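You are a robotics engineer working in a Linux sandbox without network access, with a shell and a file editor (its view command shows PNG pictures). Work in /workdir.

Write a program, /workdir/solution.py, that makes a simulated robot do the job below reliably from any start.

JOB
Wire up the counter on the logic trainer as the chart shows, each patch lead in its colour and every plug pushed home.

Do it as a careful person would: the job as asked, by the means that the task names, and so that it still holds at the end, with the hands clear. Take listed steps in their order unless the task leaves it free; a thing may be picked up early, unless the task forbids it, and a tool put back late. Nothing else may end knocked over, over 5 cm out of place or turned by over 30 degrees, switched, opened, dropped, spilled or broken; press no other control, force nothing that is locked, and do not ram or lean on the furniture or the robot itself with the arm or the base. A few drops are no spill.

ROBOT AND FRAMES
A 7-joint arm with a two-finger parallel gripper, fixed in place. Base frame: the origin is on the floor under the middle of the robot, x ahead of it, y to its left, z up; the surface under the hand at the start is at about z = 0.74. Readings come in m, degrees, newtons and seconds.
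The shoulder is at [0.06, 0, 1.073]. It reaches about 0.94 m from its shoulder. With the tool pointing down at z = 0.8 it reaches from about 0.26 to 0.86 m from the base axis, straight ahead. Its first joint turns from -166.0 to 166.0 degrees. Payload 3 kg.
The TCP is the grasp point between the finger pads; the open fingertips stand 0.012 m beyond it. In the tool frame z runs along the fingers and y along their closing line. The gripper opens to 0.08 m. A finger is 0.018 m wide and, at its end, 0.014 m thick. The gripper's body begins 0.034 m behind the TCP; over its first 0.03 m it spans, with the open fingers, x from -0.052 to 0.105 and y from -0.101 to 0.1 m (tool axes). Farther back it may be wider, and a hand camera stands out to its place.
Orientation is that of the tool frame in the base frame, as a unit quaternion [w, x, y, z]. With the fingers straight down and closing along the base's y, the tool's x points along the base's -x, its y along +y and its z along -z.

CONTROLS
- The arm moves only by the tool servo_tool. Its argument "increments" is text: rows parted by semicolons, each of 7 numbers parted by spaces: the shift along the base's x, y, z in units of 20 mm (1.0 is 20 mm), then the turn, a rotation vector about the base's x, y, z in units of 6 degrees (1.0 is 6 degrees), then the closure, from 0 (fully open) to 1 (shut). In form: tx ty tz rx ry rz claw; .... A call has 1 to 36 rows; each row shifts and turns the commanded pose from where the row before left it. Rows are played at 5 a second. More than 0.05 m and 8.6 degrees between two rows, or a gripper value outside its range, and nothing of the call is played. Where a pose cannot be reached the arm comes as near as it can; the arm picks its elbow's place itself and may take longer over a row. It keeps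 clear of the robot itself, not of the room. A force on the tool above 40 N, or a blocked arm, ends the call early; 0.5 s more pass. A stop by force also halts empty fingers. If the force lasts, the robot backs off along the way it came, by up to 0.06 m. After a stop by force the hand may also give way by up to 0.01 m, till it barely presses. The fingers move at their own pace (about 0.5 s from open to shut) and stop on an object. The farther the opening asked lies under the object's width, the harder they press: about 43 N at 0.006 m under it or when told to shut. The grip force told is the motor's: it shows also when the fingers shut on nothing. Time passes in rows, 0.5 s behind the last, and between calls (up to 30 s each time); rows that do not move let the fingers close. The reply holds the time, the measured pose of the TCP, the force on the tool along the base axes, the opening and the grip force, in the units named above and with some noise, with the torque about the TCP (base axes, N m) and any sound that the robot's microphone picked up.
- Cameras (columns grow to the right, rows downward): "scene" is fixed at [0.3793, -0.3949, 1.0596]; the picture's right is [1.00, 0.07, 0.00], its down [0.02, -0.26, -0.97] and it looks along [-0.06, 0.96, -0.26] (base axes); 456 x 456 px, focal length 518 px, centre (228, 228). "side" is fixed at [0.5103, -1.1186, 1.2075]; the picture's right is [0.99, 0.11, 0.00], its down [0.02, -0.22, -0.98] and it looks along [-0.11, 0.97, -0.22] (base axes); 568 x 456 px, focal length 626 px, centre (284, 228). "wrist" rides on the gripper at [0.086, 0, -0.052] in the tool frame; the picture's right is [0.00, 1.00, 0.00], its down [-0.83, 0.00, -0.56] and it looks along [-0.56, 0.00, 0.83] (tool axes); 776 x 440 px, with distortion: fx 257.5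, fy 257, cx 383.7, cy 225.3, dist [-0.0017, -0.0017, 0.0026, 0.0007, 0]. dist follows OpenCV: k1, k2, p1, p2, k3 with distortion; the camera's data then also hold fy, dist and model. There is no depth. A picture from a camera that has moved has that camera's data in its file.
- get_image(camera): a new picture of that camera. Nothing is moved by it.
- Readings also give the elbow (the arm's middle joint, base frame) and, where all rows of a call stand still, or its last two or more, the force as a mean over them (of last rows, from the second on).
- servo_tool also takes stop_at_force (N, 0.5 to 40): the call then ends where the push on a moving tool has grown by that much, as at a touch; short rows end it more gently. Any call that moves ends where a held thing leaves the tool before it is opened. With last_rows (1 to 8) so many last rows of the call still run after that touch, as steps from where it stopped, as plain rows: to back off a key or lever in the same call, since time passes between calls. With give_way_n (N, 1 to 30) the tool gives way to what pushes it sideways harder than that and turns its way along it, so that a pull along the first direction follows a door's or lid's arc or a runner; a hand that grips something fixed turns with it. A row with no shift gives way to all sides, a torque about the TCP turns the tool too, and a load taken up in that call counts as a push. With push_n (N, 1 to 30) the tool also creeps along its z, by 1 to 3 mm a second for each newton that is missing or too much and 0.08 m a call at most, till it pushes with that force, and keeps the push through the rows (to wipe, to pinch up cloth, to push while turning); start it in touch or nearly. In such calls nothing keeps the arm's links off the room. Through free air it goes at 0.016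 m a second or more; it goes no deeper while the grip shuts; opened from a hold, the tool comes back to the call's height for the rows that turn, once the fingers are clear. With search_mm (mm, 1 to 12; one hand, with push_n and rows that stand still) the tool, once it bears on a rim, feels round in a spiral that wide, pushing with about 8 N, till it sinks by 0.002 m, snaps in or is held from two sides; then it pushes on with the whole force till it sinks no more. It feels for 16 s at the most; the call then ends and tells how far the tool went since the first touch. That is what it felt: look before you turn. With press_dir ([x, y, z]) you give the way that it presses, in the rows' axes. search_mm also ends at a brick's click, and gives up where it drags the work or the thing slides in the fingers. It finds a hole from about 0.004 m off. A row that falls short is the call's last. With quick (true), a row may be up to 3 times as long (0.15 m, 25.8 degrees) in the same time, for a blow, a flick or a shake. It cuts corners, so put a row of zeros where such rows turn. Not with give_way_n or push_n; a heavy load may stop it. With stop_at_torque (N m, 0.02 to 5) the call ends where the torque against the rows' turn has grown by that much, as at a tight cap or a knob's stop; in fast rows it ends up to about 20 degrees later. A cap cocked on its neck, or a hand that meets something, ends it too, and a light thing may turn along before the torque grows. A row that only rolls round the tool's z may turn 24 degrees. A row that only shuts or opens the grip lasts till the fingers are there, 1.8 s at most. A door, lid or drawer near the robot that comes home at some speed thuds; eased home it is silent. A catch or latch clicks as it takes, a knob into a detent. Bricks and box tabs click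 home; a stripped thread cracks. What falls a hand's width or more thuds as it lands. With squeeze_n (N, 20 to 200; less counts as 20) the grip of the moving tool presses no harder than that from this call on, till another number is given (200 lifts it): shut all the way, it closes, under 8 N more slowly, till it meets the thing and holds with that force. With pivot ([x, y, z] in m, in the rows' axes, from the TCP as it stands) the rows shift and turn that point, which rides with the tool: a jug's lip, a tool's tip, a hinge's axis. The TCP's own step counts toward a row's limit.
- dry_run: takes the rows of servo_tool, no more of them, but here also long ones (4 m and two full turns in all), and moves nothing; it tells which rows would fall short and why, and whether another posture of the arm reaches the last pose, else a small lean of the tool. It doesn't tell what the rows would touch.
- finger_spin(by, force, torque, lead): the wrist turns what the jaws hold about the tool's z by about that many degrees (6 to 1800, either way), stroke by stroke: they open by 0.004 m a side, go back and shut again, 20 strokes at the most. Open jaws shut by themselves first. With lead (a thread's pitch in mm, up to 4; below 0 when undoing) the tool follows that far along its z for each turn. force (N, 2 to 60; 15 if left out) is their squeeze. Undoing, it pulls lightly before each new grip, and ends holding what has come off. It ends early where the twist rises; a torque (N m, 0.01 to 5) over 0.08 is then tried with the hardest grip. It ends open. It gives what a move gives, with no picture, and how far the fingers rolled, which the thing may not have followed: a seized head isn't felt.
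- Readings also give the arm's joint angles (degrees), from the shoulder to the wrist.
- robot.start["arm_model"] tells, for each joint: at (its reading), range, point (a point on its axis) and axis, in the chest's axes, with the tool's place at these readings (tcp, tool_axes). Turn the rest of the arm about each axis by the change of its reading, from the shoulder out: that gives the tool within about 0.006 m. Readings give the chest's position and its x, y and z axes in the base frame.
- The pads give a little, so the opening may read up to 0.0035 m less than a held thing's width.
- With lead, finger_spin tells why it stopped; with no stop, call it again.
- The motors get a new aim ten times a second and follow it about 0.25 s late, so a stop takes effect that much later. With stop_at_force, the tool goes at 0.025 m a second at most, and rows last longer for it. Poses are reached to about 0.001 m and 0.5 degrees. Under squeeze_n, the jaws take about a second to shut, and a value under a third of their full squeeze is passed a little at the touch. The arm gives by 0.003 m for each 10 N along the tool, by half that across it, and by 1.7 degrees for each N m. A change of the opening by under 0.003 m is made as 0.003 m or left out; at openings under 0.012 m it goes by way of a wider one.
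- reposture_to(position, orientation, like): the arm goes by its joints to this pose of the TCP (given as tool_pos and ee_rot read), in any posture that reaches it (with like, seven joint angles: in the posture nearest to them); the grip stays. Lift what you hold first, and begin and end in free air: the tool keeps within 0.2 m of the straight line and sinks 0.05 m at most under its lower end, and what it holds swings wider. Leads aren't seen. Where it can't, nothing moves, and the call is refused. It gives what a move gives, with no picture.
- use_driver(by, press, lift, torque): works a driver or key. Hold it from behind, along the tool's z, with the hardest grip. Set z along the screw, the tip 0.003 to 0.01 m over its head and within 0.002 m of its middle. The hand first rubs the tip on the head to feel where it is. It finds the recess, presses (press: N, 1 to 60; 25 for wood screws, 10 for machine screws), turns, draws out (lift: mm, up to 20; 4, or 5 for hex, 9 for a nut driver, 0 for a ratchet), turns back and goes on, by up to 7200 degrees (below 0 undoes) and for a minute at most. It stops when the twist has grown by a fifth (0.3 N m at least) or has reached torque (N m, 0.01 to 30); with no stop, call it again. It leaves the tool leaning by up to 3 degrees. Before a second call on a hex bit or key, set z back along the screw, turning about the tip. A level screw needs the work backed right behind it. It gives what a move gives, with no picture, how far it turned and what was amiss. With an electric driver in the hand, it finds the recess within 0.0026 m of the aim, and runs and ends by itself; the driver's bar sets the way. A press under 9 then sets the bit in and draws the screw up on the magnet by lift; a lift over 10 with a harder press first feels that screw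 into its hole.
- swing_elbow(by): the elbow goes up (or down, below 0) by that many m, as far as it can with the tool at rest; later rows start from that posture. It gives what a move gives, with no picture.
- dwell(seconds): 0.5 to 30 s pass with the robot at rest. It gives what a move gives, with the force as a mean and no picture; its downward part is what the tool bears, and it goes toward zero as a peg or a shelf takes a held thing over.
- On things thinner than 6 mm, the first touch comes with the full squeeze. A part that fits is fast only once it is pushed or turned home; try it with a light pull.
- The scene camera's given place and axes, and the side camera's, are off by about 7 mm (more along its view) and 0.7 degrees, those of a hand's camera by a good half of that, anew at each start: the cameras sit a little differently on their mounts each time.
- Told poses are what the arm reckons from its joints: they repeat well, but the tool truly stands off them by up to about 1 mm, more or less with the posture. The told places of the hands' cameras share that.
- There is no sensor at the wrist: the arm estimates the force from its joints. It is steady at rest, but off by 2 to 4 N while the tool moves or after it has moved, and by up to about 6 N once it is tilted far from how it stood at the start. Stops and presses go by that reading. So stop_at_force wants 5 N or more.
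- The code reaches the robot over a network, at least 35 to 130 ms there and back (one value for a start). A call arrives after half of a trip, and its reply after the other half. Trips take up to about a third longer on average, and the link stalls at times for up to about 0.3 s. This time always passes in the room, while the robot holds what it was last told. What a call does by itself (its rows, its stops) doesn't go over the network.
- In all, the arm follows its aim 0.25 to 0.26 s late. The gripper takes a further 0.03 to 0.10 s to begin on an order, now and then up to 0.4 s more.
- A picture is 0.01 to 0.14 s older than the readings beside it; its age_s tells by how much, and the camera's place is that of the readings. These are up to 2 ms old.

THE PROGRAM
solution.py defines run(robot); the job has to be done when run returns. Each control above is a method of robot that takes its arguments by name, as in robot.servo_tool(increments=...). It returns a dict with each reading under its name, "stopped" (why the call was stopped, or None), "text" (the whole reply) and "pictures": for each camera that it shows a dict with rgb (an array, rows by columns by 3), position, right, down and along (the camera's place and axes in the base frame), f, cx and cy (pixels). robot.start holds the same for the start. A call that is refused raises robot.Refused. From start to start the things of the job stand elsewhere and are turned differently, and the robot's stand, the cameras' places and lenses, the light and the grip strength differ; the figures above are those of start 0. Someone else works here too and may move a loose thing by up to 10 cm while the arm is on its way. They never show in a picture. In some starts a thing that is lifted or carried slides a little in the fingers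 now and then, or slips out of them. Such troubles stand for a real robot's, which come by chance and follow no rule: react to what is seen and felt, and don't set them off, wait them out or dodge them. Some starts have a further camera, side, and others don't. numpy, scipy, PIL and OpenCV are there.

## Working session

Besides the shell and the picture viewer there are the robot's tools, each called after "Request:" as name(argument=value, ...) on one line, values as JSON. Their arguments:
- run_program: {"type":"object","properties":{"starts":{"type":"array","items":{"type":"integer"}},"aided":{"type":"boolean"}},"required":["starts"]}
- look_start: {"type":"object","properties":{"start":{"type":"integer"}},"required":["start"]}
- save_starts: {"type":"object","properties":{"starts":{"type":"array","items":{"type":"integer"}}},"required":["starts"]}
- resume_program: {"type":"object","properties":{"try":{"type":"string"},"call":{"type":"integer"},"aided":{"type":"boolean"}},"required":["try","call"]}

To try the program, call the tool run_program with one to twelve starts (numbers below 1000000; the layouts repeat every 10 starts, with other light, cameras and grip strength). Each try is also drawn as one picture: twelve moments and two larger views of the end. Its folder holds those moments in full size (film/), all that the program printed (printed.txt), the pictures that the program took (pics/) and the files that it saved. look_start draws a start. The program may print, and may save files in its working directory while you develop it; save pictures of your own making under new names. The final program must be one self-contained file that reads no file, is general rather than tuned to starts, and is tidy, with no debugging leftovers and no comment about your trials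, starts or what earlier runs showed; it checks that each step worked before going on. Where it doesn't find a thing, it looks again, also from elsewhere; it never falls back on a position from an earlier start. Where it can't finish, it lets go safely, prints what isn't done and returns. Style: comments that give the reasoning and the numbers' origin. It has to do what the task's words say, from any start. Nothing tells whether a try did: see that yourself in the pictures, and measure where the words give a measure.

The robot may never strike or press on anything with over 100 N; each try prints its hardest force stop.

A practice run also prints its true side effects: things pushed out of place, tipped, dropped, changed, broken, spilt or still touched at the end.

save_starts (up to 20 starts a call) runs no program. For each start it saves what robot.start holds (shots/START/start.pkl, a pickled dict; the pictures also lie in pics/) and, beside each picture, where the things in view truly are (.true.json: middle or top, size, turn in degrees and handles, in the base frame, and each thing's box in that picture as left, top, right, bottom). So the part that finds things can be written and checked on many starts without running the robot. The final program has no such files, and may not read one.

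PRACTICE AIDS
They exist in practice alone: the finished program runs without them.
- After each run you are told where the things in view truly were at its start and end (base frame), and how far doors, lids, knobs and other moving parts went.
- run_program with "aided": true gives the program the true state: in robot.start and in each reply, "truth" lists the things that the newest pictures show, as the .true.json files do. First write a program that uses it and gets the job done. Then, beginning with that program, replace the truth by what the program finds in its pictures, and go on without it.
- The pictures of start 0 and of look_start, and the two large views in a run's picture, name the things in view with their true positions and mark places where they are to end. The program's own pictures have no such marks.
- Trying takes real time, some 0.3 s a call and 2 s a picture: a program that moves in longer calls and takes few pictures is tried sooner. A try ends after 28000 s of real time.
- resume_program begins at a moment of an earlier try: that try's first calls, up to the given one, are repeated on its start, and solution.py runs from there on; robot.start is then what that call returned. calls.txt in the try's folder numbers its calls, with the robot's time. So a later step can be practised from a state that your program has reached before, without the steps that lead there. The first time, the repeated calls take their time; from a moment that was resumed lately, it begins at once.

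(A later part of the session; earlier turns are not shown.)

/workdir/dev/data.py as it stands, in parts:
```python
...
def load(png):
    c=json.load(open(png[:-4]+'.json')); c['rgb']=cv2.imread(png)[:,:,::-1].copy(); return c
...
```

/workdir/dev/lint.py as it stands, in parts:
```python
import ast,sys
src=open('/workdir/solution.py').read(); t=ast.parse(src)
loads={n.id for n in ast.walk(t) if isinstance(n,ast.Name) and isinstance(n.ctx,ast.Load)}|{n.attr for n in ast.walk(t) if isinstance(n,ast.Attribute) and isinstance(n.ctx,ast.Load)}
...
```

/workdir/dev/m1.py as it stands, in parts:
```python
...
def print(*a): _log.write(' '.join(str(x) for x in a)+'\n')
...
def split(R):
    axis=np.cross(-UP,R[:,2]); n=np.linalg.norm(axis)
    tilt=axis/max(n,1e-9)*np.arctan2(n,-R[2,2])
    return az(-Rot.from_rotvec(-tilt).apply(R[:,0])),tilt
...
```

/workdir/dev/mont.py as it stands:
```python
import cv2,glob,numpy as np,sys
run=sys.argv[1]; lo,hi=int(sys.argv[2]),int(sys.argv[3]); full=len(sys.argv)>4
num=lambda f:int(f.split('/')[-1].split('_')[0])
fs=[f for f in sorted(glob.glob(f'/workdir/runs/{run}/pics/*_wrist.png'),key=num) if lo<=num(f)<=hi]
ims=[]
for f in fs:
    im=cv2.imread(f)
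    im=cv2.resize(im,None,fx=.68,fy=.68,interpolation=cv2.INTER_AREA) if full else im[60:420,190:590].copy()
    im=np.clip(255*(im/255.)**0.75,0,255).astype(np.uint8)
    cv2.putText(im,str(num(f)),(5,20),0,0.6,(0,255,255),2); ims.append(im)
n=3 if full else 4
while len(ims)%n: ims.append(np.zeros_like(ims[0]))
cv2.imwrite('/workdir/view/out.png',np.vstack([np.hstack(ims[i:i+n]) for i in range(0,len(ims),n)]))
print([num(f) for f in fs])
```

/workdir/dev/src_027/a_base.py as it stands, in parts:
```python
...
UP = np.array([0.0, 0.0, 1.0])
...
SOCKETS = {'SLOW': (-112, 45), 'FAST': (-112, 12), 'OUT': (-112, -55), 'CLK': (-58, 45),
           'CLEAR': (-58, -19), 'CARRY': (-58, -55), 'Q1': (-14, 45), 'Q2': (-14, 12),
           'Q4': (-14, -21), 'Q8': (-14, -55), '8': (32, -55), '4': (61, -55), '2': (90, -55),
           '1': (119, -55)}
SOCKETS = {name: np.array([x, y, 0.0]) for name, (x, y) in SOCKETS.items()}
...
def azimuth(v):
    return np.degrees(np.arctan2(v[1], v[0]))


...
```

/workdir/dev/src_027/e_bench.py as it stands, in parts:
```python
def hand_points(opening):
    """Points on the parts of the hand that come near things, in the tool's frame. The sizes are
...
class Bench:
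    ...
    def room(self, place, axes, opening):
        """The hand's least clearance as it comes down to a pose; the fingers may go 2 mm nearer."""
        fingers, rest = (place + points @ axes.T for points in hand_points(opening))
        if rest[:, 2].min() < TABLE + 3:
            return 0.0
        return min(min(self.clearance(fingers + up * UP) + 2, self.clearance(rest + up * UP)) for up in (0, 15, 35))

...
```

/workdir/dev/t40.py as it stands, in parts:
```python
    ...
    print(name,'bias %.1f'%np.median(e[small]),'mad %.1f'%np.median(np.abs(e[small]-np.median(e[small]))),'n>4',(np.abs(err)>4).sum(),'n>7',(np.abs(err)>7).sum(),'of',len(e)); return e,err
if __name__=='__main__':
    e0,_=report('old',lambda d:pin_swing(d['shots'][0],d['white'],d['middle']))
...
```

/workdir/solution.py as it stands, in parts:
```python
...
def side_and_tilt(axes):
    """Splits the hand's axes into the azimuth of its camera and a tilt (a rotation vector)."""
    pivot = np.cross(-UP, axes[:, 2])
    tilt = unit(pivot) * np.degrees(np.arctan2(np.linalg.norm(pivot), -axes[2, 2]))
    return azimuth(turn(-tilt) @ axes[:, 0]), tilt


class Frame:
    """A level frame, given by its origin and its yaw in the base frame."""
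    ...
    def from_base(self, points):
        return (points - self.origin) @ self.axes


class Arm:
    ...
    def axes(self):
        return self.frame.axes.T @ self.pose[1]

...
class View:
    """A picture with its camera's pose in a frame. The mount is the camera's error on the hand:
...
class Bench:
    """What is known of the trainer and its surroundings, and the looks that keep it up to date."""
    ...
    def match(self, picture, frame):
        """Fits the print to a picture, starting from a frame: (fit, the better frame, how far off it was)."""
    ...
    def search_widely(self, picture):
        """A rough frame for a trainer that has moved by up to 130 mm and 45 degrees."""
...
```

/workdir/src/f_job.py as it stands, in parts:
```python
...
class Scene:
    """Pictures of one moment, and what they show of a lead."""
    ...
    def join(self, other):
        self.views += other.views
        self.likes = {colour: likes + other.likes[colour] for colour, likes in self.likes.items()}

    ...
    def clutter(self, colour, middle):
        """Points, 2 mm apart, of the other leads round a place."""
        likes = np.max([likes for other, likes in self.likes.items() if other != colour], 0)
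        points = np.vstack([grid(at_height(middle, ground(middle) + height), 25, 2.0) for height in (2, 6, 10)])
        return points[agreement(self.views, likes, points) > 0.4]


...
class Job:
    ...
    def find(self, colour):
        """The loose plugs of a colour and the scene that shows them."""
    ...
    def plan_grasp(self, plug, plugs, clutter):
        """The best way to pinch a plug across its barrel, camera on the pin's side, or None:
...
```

View /workdir/view/out.png

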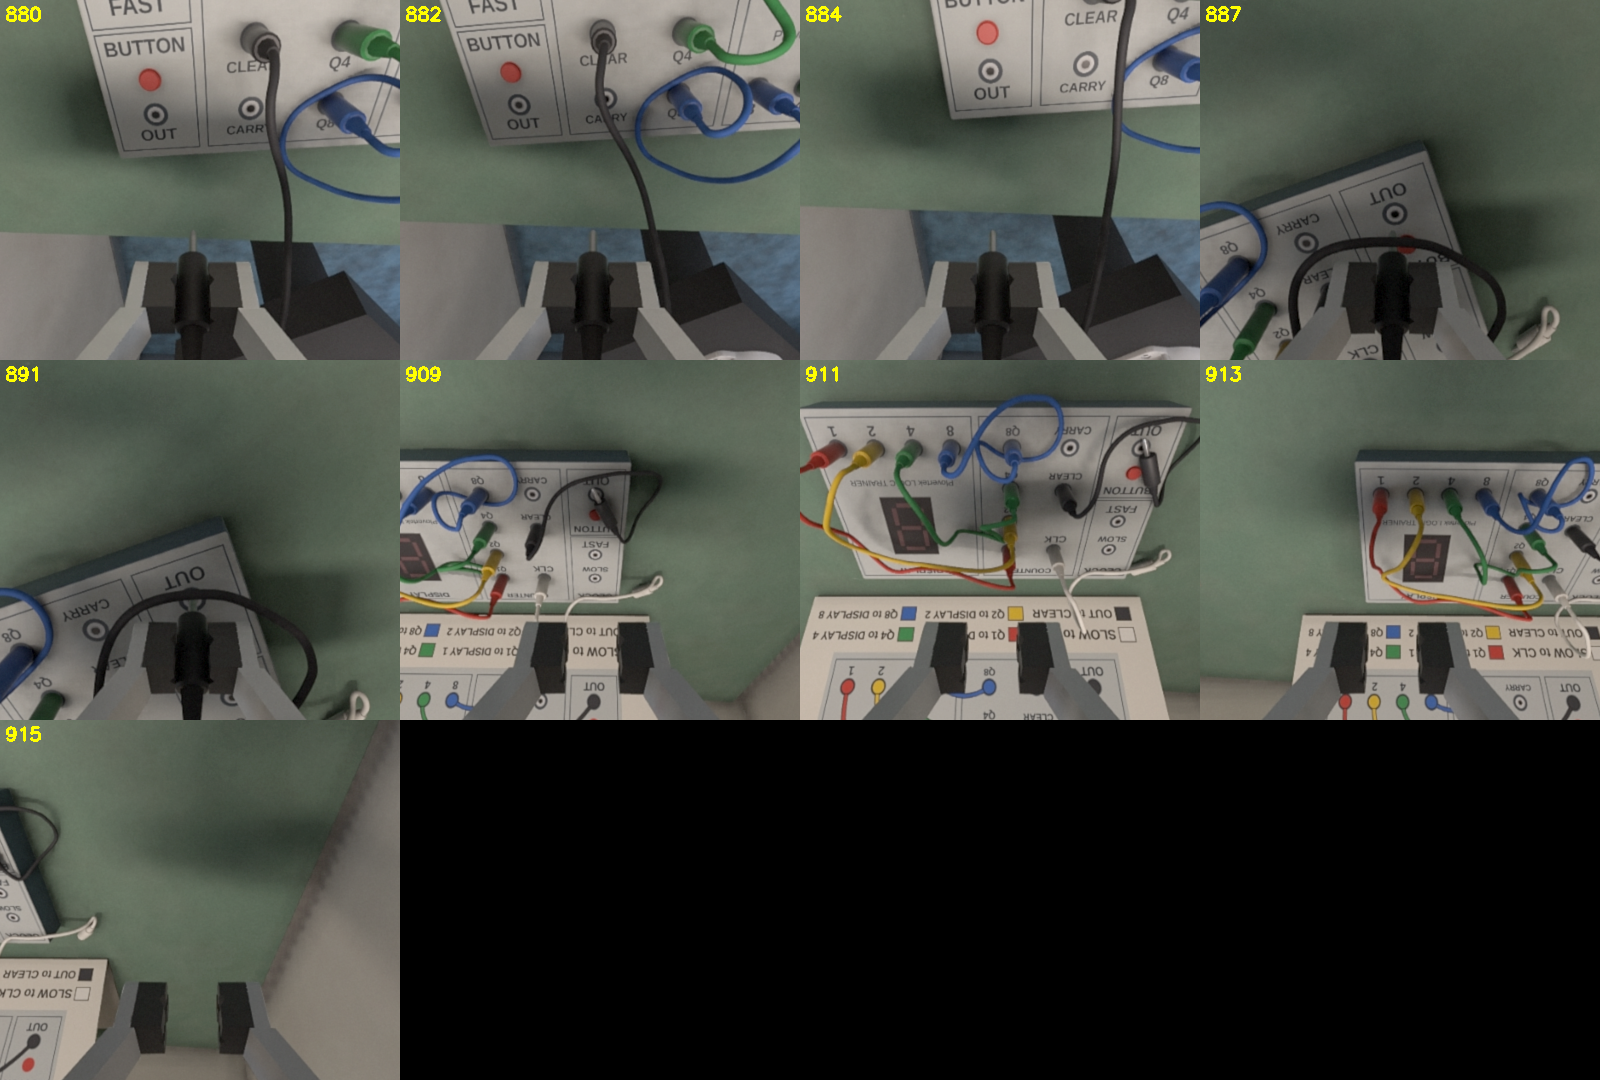

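```bash
cd /workdir; python3 - <<'EOF'
import glob,json,numpy as np
run='027_start103'
num=lambda f:int(f.split('/')[-1].split('_')[0])
fs=sorted(glob.glob(f'/workdir/runs/{run}/pics/*_wrist.json'),key=num)
calls=[l.split() for l in open(f'/workdir/runs/{run}/calls.txt')]
im=[c for c in calls if c[-1]=='get_image']
print(len(fs),len(im))
out=[]
for f,c in zip(fs[-len(im):],im):
    j=json.load(open(f)); out.append(f"{num(f)}/{c[0]}@{float(c[1]):.0f}:z{j['position'][2]*1000-774:.0f}")
print(' '.join(out))
EOF
```

```text
228 227
2/2@5:z358 5/4@9:z194 7/6@11:z143 10/8@16:z143 12/10@20:z153 17/13@28:z272 19/15@30:z272 21/17@32:z272 24/19@34:z272 26/21@36:z272 28/23@38:z272 31/25@69:z218 33/27@71:z217 35/29@72:z202 38/31@78:z163 40/33@80:z107 52/42@102:z122 62/49@119:z128 64/51@120:z142 66/53@122:z142 72/57@134:z128 74/59@135:z143 76/61@137:z144 79/63@141:z118 83/67@147:z112 97/78@172:z217 99/80@173:z218 101/82@174:z202 104/84@179:z163 106/86@180:z109 113/92@194:z123 121/99@210:z129 125/102@223:z108 129/106@229:z102 141/116@249:z217 143/118@251:z218 145/120@252:z202 147/122@257:z163 149/124@259:z109 156/130@274:z217 158/132@275:z218 160/134@277:z202 163/136@282:z163 165/138@283:z107 172/144@298:z272 174/146@300:z272 176/148@303:z272 178/150@306:z273 180/152@308:z272 182/154@310:z273 185/156@336:z218 187/158@338:z218 189/160@339:z202 198/168@364:z217 200/170@366:z217 202/172@368:z202 204/174@372:z163 207/176@374:z106 213/182@389:z217 215/184@391:z218 218/186@392:z202 220/188@397:z163 222/190@399:z106 229/196@414:z272 231/198@416:z272 233/200@418:z272 235/202@420:z272 237/204@422:z272 239/206@424:z272 242/208@450:z217 244/210@452:z217 246/212@454:z202 266/229@521:z217 268/231@523:z218 270/233@524:z202 272/235@530:z163 274/237@531:z107 284/246@556:z122 292/253@573:z128 294/255@578:z112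 298/259@584:z105 309/269@606:z218 311/271@609:z217 313/273@611:z202 315/275@616:z164 317/277@617:z111 324/283@631:z123 331/290@648:z128 334/293@660:z110 339/297@666:z103 350/308@689:z217 352/310@690:z218 354/312@692:z202 356/314@696:z164 358/316@699:z106 372/329@736:z218 374/331@738:z216 377/333@740:z203 379/335@744:z163 381/337@746:z107 390/346@771:z122 398/353@789:z127 400/355@793:z112 404/359@799:z105 416/370@822:z216 418/372@824:z218 420/374@825:z202 422/376@830:z163 424/378@831:z107 430/384@843:z122 437/391@860:z128 440/393@868:z112 444/397@875:z105 455/408@896:z217 457/410@898:z217 459/412@899:z202 461/414@903:z163 463/416@905:z107 473/425@930:z122 480/432@946:z128 482/434@950:z111 486/438@956:z105 498/449@980:z217 500/451@982:z216 502/453@983:z202 504/455@988:z163 506/457@989:z112 514/465@1006:z217 516/467@1008:z217 518/469@1010:z202 520/471@1014:z163 522/473@1016:z111 529/479@1030:z123 536/486@1047:z128 539/489@1058:z111 543/493@1064:z104 554/503@1084:z217 556/505@1086:z218 558/507@1087:z202 560/509@1092:z163 562/511@1093:z109 571/520@1118:z121 579/527@1137:z128 588/536@1165:z217 590/538@1167:z217 592/540@1169:z202 594/542@1173:z163 596/544@1176:z109 606/553@1200:z122 613/560@1218:z128 622/569@1247:z218 624/571@1248:z217 626/573@1250:z201 628/575@1260:z162 631/577@1262:z110 640/586@1285:z123 647/593@1302:z129 649/595@1306:z112 653/599@1312:z106 666/611@1336:z218 668/613@1338:z218 670/615@1339:z201 673/618@1346:z217 675/620@1347:z218 677/622@1349:z203 679/624@1355:z198 681/626@1357:z140 686/631@1370:z136 702/646@1424:z202 704/648@1426:z203 706/650@1427:z202 708/652@1431:z217 710/654@1432:z218 712/656@1434:z202 714/658@1439:z163 716/660@1440:z108 725/669@1465:z122 733/676@1484:z129 742/685@1512:z217 744/687@1514:z217 746/689@1516:z202 748/691@1526:z163 750/693@1528:z114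 759/702@1550:z123 767/709@1566:z129 769/711@1569:z110 773/715@1576:z102 783/725@1597:z217 785/727@1599:z218 787/729@1600:z203 789/731@1606:z163 791/733@1607:z107 800/742@1632:z122 808/749@1650:z128 810/751@1654:z112 814/755@1660:z105 825/766@1682:z217 827/768@1684:z218 829/770@1686:z202 831/772@1695:z163 833/774@1696:z113 841/782@1708:z123 848/789@1724:z128 852/792@1736:z111 856/796@1743:z104 880/820@1797:z145 882/822@1798:z160 884/824@1800:z160 887/827@1812:z136 891/831@1819:z121 909/848@1854:z202 911/850@1856:z202 913/852@1858:z203 915/854@1861:z217 917/856@1863:z217 919/858@1864:z203 921/860@1872:z163 923/862@1874:z114 929/868@1884:z123 936/875@1900:z127 938/877@1902:z142 940/879@1904:z142 943/882@1913:z114 947/886@1920:z108 960/898@1942:z202 962/900@1944:z203 964/902@1945:z202
```

```bash
cd /workdir; python3 dev/mont.py 027_start103 560 640; cp view/out.png view/a.png; python3 dev/mont.py 027_start103 145 222; cp view/out.png view/b.png;  python3 dev/mont.py 027_start103 833 856; cp view/out.png view/c.png
```

```text
[560, 562, 571, 579, 588, 590, 592, 594, 596, 606, 613, 622, 624, 626, 628, 631, 640]
[145, 147, 149, 156, 158, 160, 163, 165, 172, 174, 176, 178, 180, 182, 185, 187, 189, 198, 200, 202, 204, 207, 213, 215, 218, 220, 222]
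[833, 841, 848, 852, 856]
```

View /workdir/view/a.png

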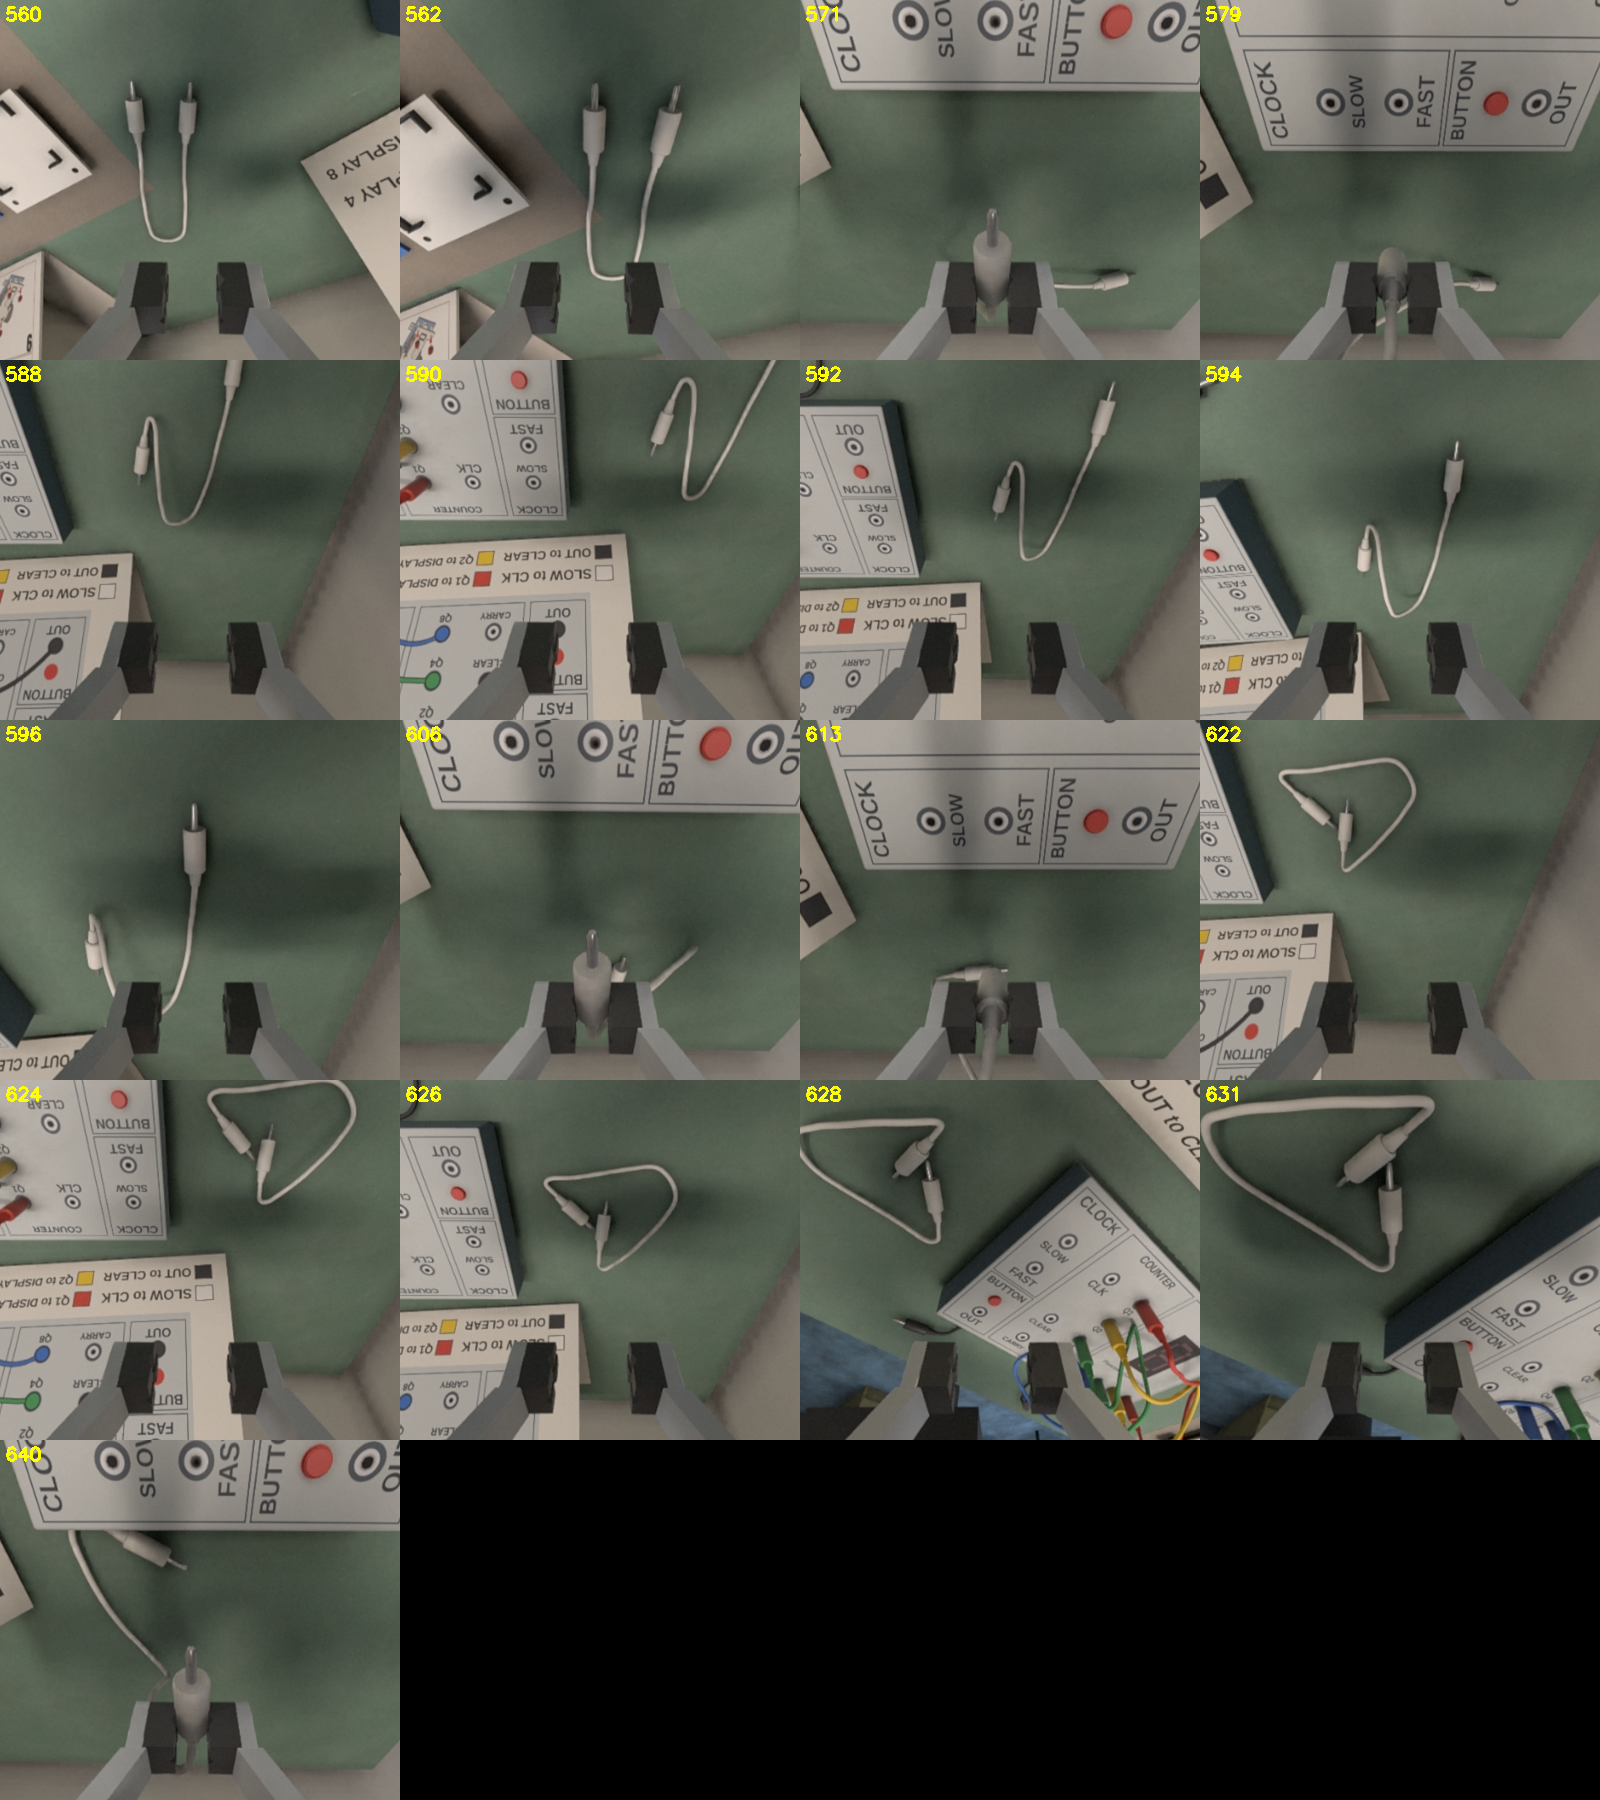

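View /workdir/view/c.png

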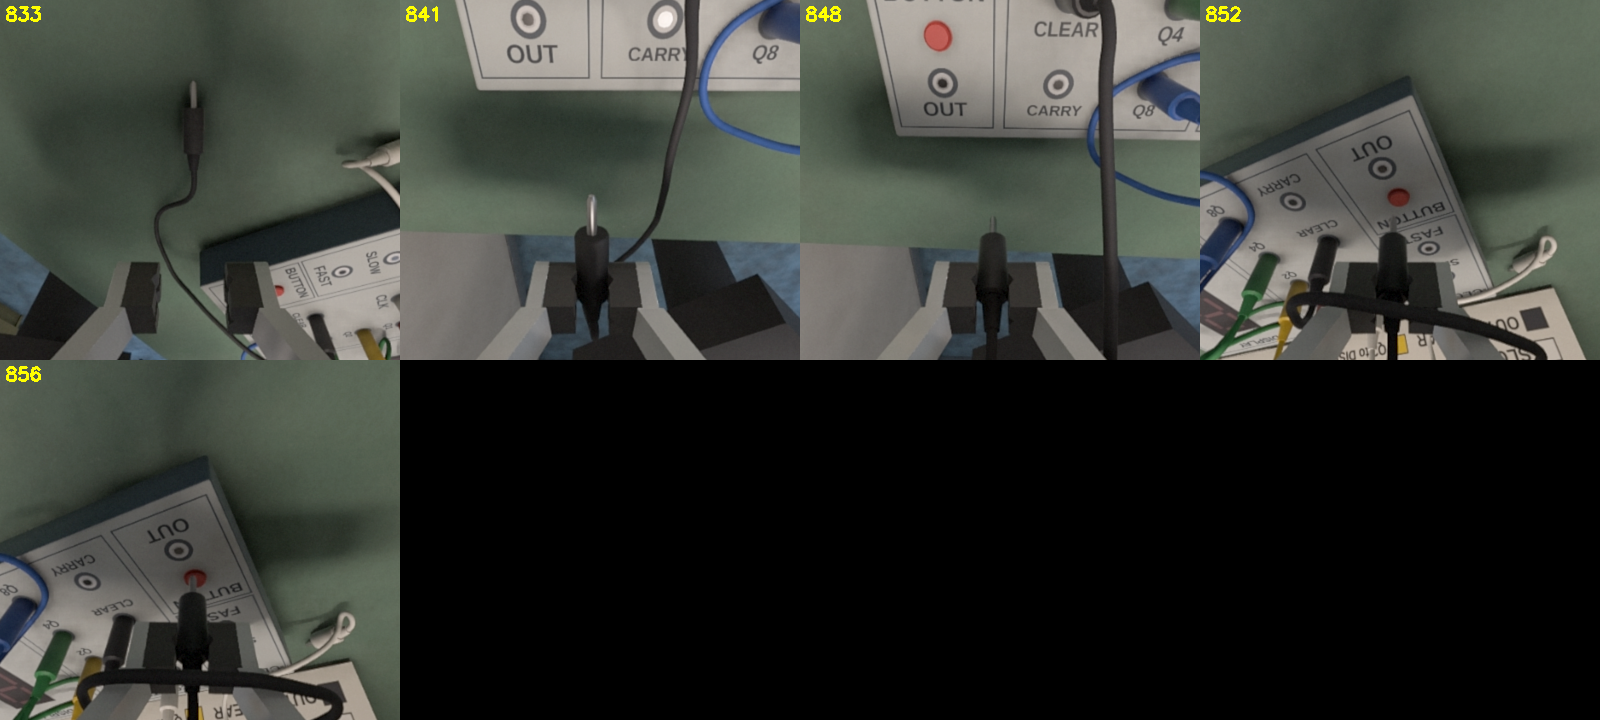

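```bash
cd /workdir; cat > dev/replay.py <<'EOF'
# offline: rebuild the frame from a run's first pictures and list the tool's pose for pictures
import sys,glob,json,cv2,numpy as np
src=open('/workdir/solution.py').read(); exec(compile(src,'solution.py','exec'))
num=lambda f:int(f.split('/')[-1].split('_')[0])
def load(run):
    out={}
    for f in sorted(glob.glob(f'/workdir/runs/{run}/pics/*_wrist.json'),key=num):
        out[num(f)]=f
    return out
def pic(f):
    j=json.load(open(f)); j['rgb']=cv2.imread(f.replace('.json','.png'))[:,:,::-1].copy(); return j
CAM=np.array([86,0,-52.]); 
M=np.array([[0,1,0],[-0.829,0,-0.559],[-0.559,0,0.829]])
def tool(p,frame):
    v=View(p); ax=v.axes.T@M; pl=v.place-ax@CAM
    return frame.from_base(pl),frame.axes.T@ax
class FakeArm:
    def __init__(s,fs,k0=1): s.ps=[pic(f) for f in list(fs.values())[k0:k0+5]]; s.i=0; s.frame=Frame()
    def reposture(s,*a,**k): pass
    move=reposture
    def picture(s): s.i+=1; return s.ps[s.i-1]
def bench(run,k0=1):
    global find_trainer
    fs=load(run); a=FakeArm(fs,k0); find_trainer=calibrate
    return Bench(a),fs
if __name__=='__main__':
    b,fs=bench(sys.argv[1])
    print(b.arm.frame.origin,b.arm.frame.yaw,b.mount)
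    for n in map(int,sys.argv[2:]):
        p=pic(fs[n]); fit,fr,off=b.match(p,b.arm.frame)
        if fit is not None and fit<.5: fit,fr,off=b.match(p,b.search_widely(p))
        if fit and fit>.5: d=b.arm.frame.from_base(fr.origin); b.arm.frame=fr
        else: d=None
        pl,ax=tool(p,b.arm.frame); sd,tl=side_and_tilt(ax)
        print(n,'fit',fit and round(fit,2),'slid',d if d is None else d.round(1),'tcp',pl.round(1),'side',round(sd),'tilt',tl.round(1))
EOF
python3 dev/replay.py 027_start103 571 579 606 613 800 808 810 814 841 848 852 856 880 882 884 887 891 943 947
```

```text
[310.61873345 578.28253094 774.5746373 ] -42.693703356324384 [ 0.72083352 -3.67665293  5.13790045  0.06256837  0.09690973  0.21354853]
571 fit 1.01 slid [-0.1  0.6  0. ] tcp [-188.8   12.7   69. ] side 0 tilt [-0.2  0.1  0. ]
579 fit 1.03 slid [ 0.2 -0.3  0. ] tcp [-153.8   15.1   74.6] side 0 tilt [-0.4 -0.2  0. ]
606 fit 1.01 slid [-0.1  0.1  0. ] tcp [-188.5   12.3   69.6] side 1 tilt [-0.1  0.   0. ]
613 fit 1.04 slid [-0.2 -0.1  0. ] tcp [-154.2   14.5   75.7] side 0 tilt [ 0.2 -0.1  0. ]
800 fit 1.01 slid [0.  0.2 0. ] tcp [-187.6   12.2   69.1] side 0 tilt [-0.   0.1  0. ]
808 fit 1.01 slid [ 0.1 -0.2  0. ] tcp [-161.4   14.    75.7] side 0 tilt [ 0.2  0.  -0. ]
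810 fit 0.71 slid [ 0.1 -0.   0. ] tcp [-54.1 -21.   60. ] side -30 tilt [-0.1  0.3  0. ]
814 fit 0.69 slid [-0.4  0.1  0. ] tcp [-47.8 -24.3  53.2] side -30 tilt [-0.1  0.3  0. ]
841 fit 0.71 slid [0.4 0.1 0. ] tcp [ -86.5 -132.9   70.4] side 90 tilt [ 0.2 -0.   0. ]
848 fit 0.7 slid [-0.1  0.1  0. ] tcp [ -87.5 -105.3   75.7] side 90 tilt [-0.3  0.3  0. ]
852 fit None slid None tcp [-111.9  -60.    59.2] side -110 tilt [ 0.3 -0.1  0. ]
856 fit None slid None tcp [-116.   -66.2   51.4] side -110 tilt [ 0.2 -0.1  0. ]
880 fit 0.69 slid [ -3.9 -11.    0. ] tcp [-92.4 -83.6  93. ] side 86 tilt [-0.4  0.1  0. ]
882 fit 0.67 slid [ 0.2 -0.2  0. ] tcp [-67.5 -85.4 108.4] side 86 tilt [-0.3  0.1  0. ]
884 fit 0.69 slid [-0.1  0.2  0. ] tcp [-113.4 -102.9  107.5] side 86 tilt [-0.4  0.1  0. ]
887 fit None slid None tcp [-110.3  -52.8   59.7] side -110 tilt [-16.8   6.1   0. ]
891 fit None slid None tcp [-113.9  -58.7   44.9] side -110 tilt [-16.8   6.1   0. ]
943 fit 0.73 slid [0.2 0.1 0. ] tcp [-113.2   40.7   62.2] side -115 tilt [ 0.5 -0.   0. ]
947 fit 0.74 slid [-0.2  0.2  0. ] tcp [-117.1   33.9   55.5] side -115 tilt [ 0.3  0.1 -0. ]
```

View /workdir/view/b.png

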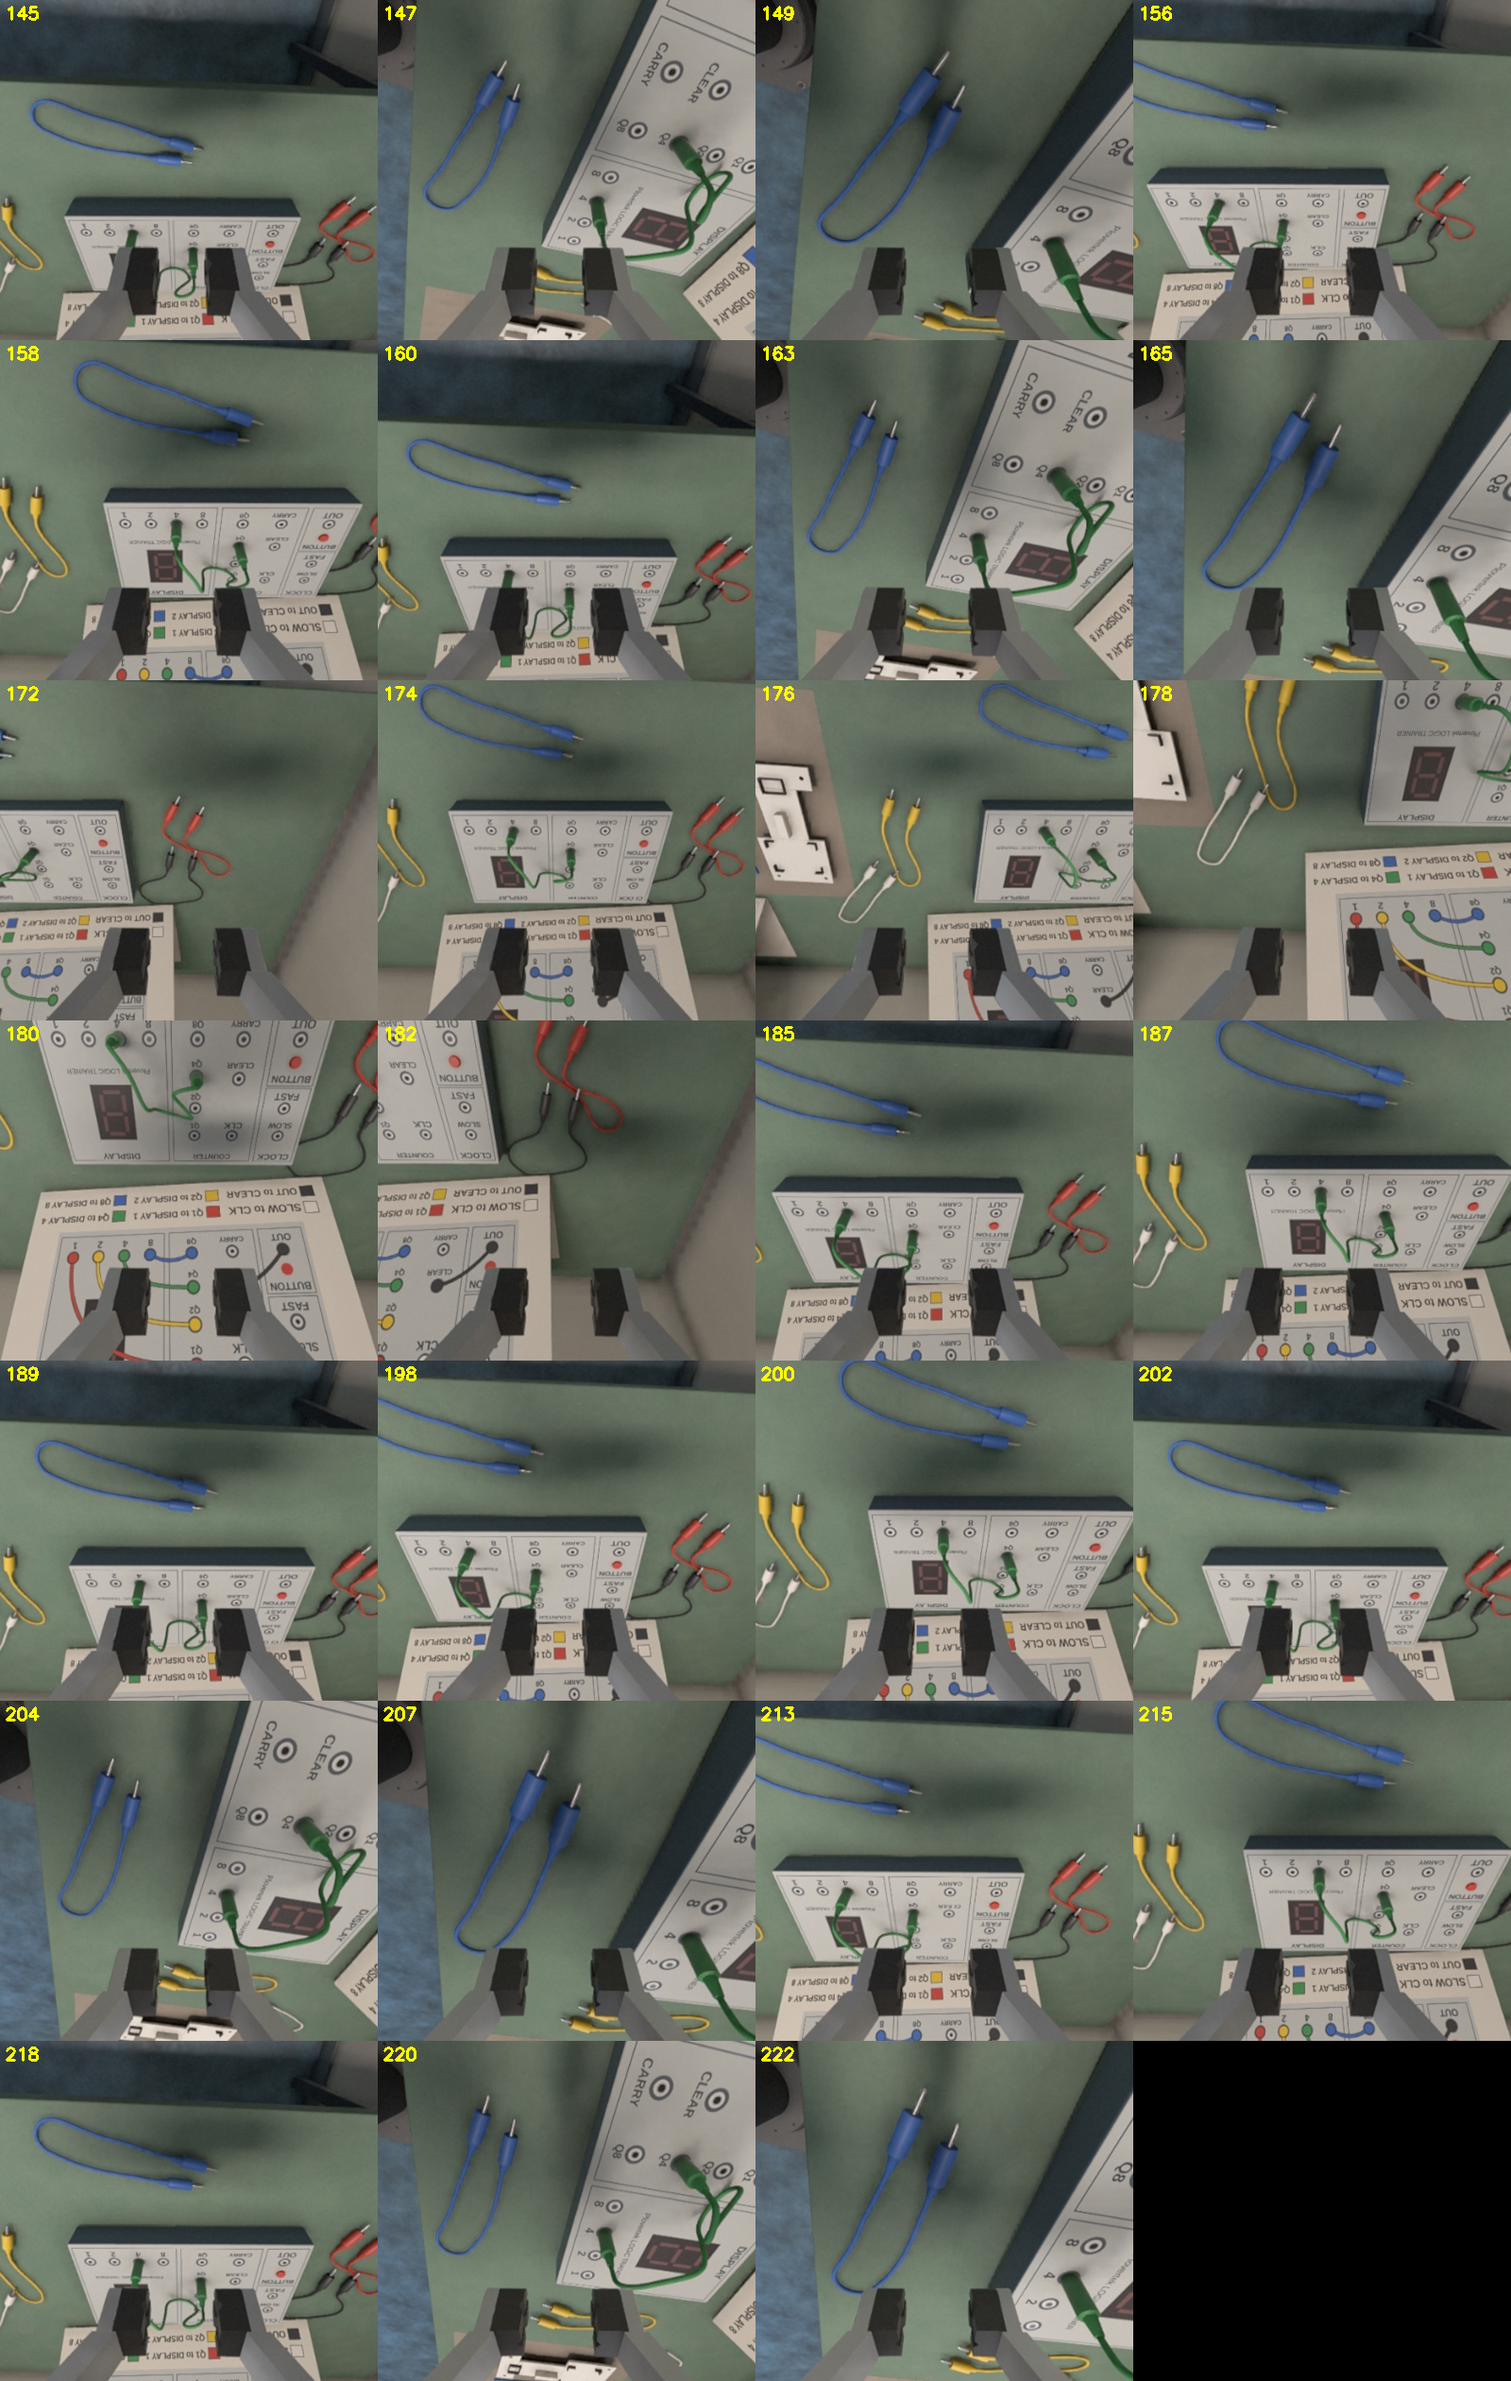

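```bash
cd /workdir; cat > dev/t60.py <<'EOF'
# floor - expected, per insertion, from debug logs
import glob,re,sys,ast
rows=[]
for f in sorted(glob.glob('/workdir/runs/02[2-6]*/log.txt')):
    L=open(f).read().split('\n')
    last=None;cur=None
    for i,l in enumerate(L):
        m=re.match(r'\s+\d+ (serv|repo) \S+ (\[.*?\]) (\S+) (\S+)',l)
        if m: last=ast.literal_eval(m[2]); lean=int(m[4])
        if l.startswith('## ====='): cur=l[9:]
        if l.startswith('## hover'): hz=last[2]; hl=lean
        if l.startswith('   touch'):
            fl=last[2]-8
            nxt='\n'.join(L[i:i+60]); end=nxt.find('sprang'); ok='snap' in nxt[:end]
            rows.append((round(fl-(hz-14),1),round(fl,1),hl,ok,'ring None' in l,f.split('/')[3],cur))
rows.sort()
print(len(rows),'ring none',sum(r[4] for r in rows))
for r in rows[:14]+rows[-8:]: print(r)
print('shortest'); 
for r in sorted(rows,key=lambda r:r[1])[:14]: print(r)
print('ring none'); 
for r in rows:
    if r[4]: print(r)
print('leaned')
for r in rows:
    if r[2]>3: print(r)
EOF
python3 dev/t60.py
```

```text
219 ring none 27
(-9.1, 40.4, 0, True, False, '024_start72', 'white SLOW 2')
(-8.6, 39.7, 0, True, False, '024_start69', 'green Q4 1')
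(-6.8, 34.0, 14, False, True, '026_start83', 'blue Q8 1')
(-6.7, 45.0, 0, True, False, '024_start72', 'green Q4 1')
(-6.6, 45.7, 1, True, False, '024_start72', 'green 4 0')
(-6.1, 42.4, 0, True, False, '024_start69', 'green 4 0')
(-4.4, 41.0, 0, True, False, '026_start76', 'green Q4 2')
(-2.8, 43.9, 0, True, False, '026_start83', 'blue 8 0')
(-2.7, 38.4, 11, False, True, '026_start83', 'black OUT 1')
(-2.7, 42.1, 0, True, False, '024_start72', 'blue Q8 1')
(-2.7, 43.9, 0, True, False, '026_start83', 'yellow 2 1')
(-2.7, 44.0, 0, True, False, '024_start71', 'yellow 2 1')
(-2.5, 43.5, 0, True, False, '025_start73', 'blue 8 0')
(-2.5, 44.1, 0, True, False, '024_start63', 'blue 8 2')
(1.8, 45.3, 0, True, False, '024_start67', 'yellow Q2 0')
(1.9, 43.1, 0, True, False, '025_start75', 'red 1 1')
(1.9, 46.5, 6, True, True, '026_start80', 'yellow Q2 0')
(1.9, 46.9, 7, True, False, '025_start73', 'red 1 2')
(2.2, 45.4, 0, True, False, '026_start80', 'black CLEAR 0')
(2.2, 45.5, 0, True, False, '024_start64', 'red Q1 0')
(3.5, 45.4, 9, True, False, '025_start75', 'black CLEAR 0')
(3.9, 46.7, 15, True, True, '026_start83', 'green 4 2')
shortest
(-6.8, 34.0, 14, False, True, '026_start83', 'blue Q8 1')
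(-2.7, 38.4, 11, False, True, '026_start83', 'black OUT 1')
(0.6, 38.4, 0, True, False, '024_start68', 'black OUT 1')
(-1.3, 38.7, 0, True, False, '024_start72', 'red 1 1')
(-1.2, 38.8, 4, True, False, '024_start63', 'blue Q8 3')
(0.3, 38.9, 6, True, False, '024_start68', 'blue Q8 1')
(-0.5, 39.1, 0, True, False, '026_start80', 'blue Q8 1')
(-1.9, 39.4, 0, True, True, '026_start83', 'black OUT 1')
(-0.5, 39.6, 0, True, False, '024_start66', 'red 1 1')
(-8.6, 39.7, 0, True, False, '024_start69', 'green Q4 1')
(0.5, 39.7, 0, True, False, '025_start74', 'black OUT 1')
(-0.3, 39.8, 0, True, False, '024_start71', 'blue Q8 1')
(-0.4, 39.9, 0, True, False, '026_start80', 'black OUT 1')
(-2.2, 40.2, 0, True, False, '024_start72', 'black OUT 1')
ring none
(-6.8, 34.0, 14, False, True, '026_start83', 'blue Q8 1')
(-2.7, 38.4, 11, False, True, '026_start83', 'black OUT 1')
(-2.1, 42.4, 0, True, True, '025_start73', 'blue Q8 3')
(-1.9, 39.4, 0, True, True, '026_start83', 'black OUT 1')
(-1.9, 44.4, 0, True, True, '024_start72', 'white CLK 1')
(-1.7, 42.2, 0, False, True, '026_start83', 'blue Q8 1')
(-1.4, 41.9, 0, True, True, '025_start73', 'green Q4 5')
(-1.3, 44.1, 0, True, True, '024_start69', 'yellow Q2 0')
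(-1.2, 44.4, 0, True, True, '024_start67', 'blue Q8 5')
(-1.0, 45.7, 0, True, True, '024_start68', 'yellow Q2 0')
(-0.9, 42.0, 0, False, True, '024_start71', 'red 1 3')
(-0.8, 45.1, 1, True, True, '024_start68', 'white CLK 0')
(-0.6, 45.4, 0, True, True, '026_start77', 'yellow Q2 0')
(-0.3, 47.7, 0, True, True, '025_start73', 'black OUT 5')
(0.0, 45.8, 0, True, True, '024_start71', 'yellow Q2 0')
(0.0, 46.1, 0, True, True, '026_start83', 'blue Q8 2')
(0.1, 50.7, 0, False, True, '026_start76', 'black OUT 1')
(0.3, 44.2, 0, True, True, '026_start76', 'black OUT 2')
(0.5, 44.5, 1, True, True, '026_start76', 'red Q1 0')
(0.5, 44.9, 0, True, True, '025_start75', 'white SLOW 2')
(0.6, 44.6, 0, True, True, '024_start66', 'yellow Q2 0')
(1.0, 43.5, 1, True, True, '025_start74', 'green Q4 1')
(1.1, 46.0, 0, True, True, '026_start80', 'red Q1 0')
(1.2, 45.9, 0, True, True, '024_start64', 'yellow Q2 0')
(1.5, 45.2, 0, True, True, '024_start70', 'yellow Q2 0')
(1.9, 46.5, 6, True, True, '026_start80', 'yellow Q2 0')
(3.9, 46.7, 15, True, True, '026_start83', 'green 4 2')
leaned
(-6.8, 34.0, 14, False, True, '026_start83', 'blue Q8 1')
(-2.7, 38.4, 11, False, True, '026_start83', 'black OUT 1')
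(-2.3, 41.5, 5, True, False, '025_start73', 'blue 8 2')
(-2.1, 41.1, 5, False, False, '025_start75', 'white CLK 0')
(-1.6, 43.3, 5, True, False, '024_start70', 'green 4 0')
(-1.3, 43.1, 5, True, False, '026_start80', 'blue 8 0')
(-1.2, 38.8, 4, True, False, '024_start63', 'blue Q8 3')
(-0.3, 44.6, 4, True, False, '026_start77', 'white SLOW 1')
(-0.2, 43.7, 5, True, False, '024_start70', 'blue 8 2')
(0.2, 44.1, 22, True, False, '026_start83', 'white SLOW 1')
(0.3, 38.9, 6, True, False, '024_start68', 'blue Q8 1')
(0.6, 43.4, 8, False, False, '026_start76', 'green Q4 1')
(0.7, 45.1, 6, True, False, '025_start74', 'green 4 4')
(1.9, 46.5, 6, True, True, '026_start80', 'yellow Q2 0')
(1.9, 46.9, 7, True, False, '025_start73', 'red 1 2')
(3.5, 45.4, 9, True, False, '025_start75', 'black CLEAR 0')
(3.9, 46.7, 15, True, True, '026_start83', 'green 4 2')
```

```bash
cd /workdir; cat > dev/t61.py <<'EOF'
exec(open('/workdir/dev/replay.py').read().split("if __name__")[0])
b,fs=bench('027_start103')
b.filled={'4':'green','Q4':'green'}
j=Job.__new__(Job); j.bench=b; j.arm=b.arm
for pair in ((147,149),(163,165),(204,207),(220,222),(272,274)):
    ps=[pic(fs[n]) for n in pair]
    fit,fr,off=b.match(ps[0],b.arm.frame)
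    if fit and fit>.5 and off>3: b.arm.frame=fr; print('slid',off)
    sc=Scene(b,ps); t=tool(ps[1],b.arm.frame)[0]
    plugs=sc.plugs('blue',t*[1,1,0],60)
    print(pair,'tool',t.round(0))
    for p in plugs:
        plan=j.plan_grasp(p,plugs,sc.clutter('blue',p.middle))
        print('  ',p.middle.round(1),round(azimuth(p.axis)),round(p.fit,2),end=' ')
        if plan:
            c,pl,ax,op,al=plan; f,r=(pl+q@ax.T for q in hand_points(op))
            d=np.hypot(*(r-SOCKETS['4'])[:,:2].T); 
            print('cost',round(c,1),pl.round(1),round(side_and_tilt(ax)[0]),side_and_tilt(ax)[1].round(),op,al,'room',round(b.room(pl,ax,op),1),'plug4 in tool',((SOCKETS['4']+30*UP-pl)@ax).round(0))
        else: print(None)
EOF
python3 dev/t61.py; sed -n '124,130p;138,144p' runs/027_start103/calls.txt
```

```text
(147, 149) tool [  35. -144.   57.]
   [  -1.2 -166.   -27.9] 162 1.01 None
   [  12.1 -147.8  -25.6] 175 1.0 cost 4.2 [  21.6 -148.9  -18.2] -165 [ 0. -0.  0.] 25 -10 room 15.8 plug4 in tool [-62.  81. -48.]
(163, 165) tool [  33. -144.   55.]
   [  -2.1 -167.1  -27.4] 163 1.01 None
   [  10.1 -146.4  -27.4] 172 1.01 cost 4.4 [  19.5 -147.9  -20.2] -168 [ 0. -0.  0.] 25 -10 room 13.8 plug4 in tool [-60.  82. -50.]
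(204, 207) tool [  34. -144.   54.]
   [  -3.2 -168.8  -28.1] 164 1.01 None
   [  10.5 -146.3  -28.4] 172 1.01 cost 4.5 [  19.9 -147.8  -20.5] -168 [ 0. -0.  0.] 25 -10 room 13.5 plug4 in tool [-59.  82. -50.]
(220, 222) tool [  34. -145.   54.]
   [  -3.6 -169.4  -28.3] 164 1.01 None
   [  10.5 -146.3  -28. ] 172 1.0 cost 4.4 [  19.9 -147.7  -20.5] -168 [ 0. -0.  0.] 25 -10 room 13.5 plug4 in tool [-60.  82. -50.]
(272, 274) tool [-152.  -98.   54.]
   [-177.5  -96.5  -26.9] 172 0.98 cost 1.5 [-168.1  -97.9  -19.3] 172 [ 0. -0.  0.] 24 -10 room 14.7 plug4 in tool [-221.   75.  -49.]
124 258.6 s get_image
125 261.8 s servo_tool
126 263.3 s servo_tool
127 264.1 s servo_tool
128 271.4 s servo_tool
129 273.7 s reposture_to
130 273.9 s get_image
138 283.2 s get_image
139 286.3 s servo_tool
140 287.7 s servo_tool
141 288.6 s servo_tool
142 295.8 s servo_tool
143 298.0 s reposture_to
144 298.1 s get_image
```

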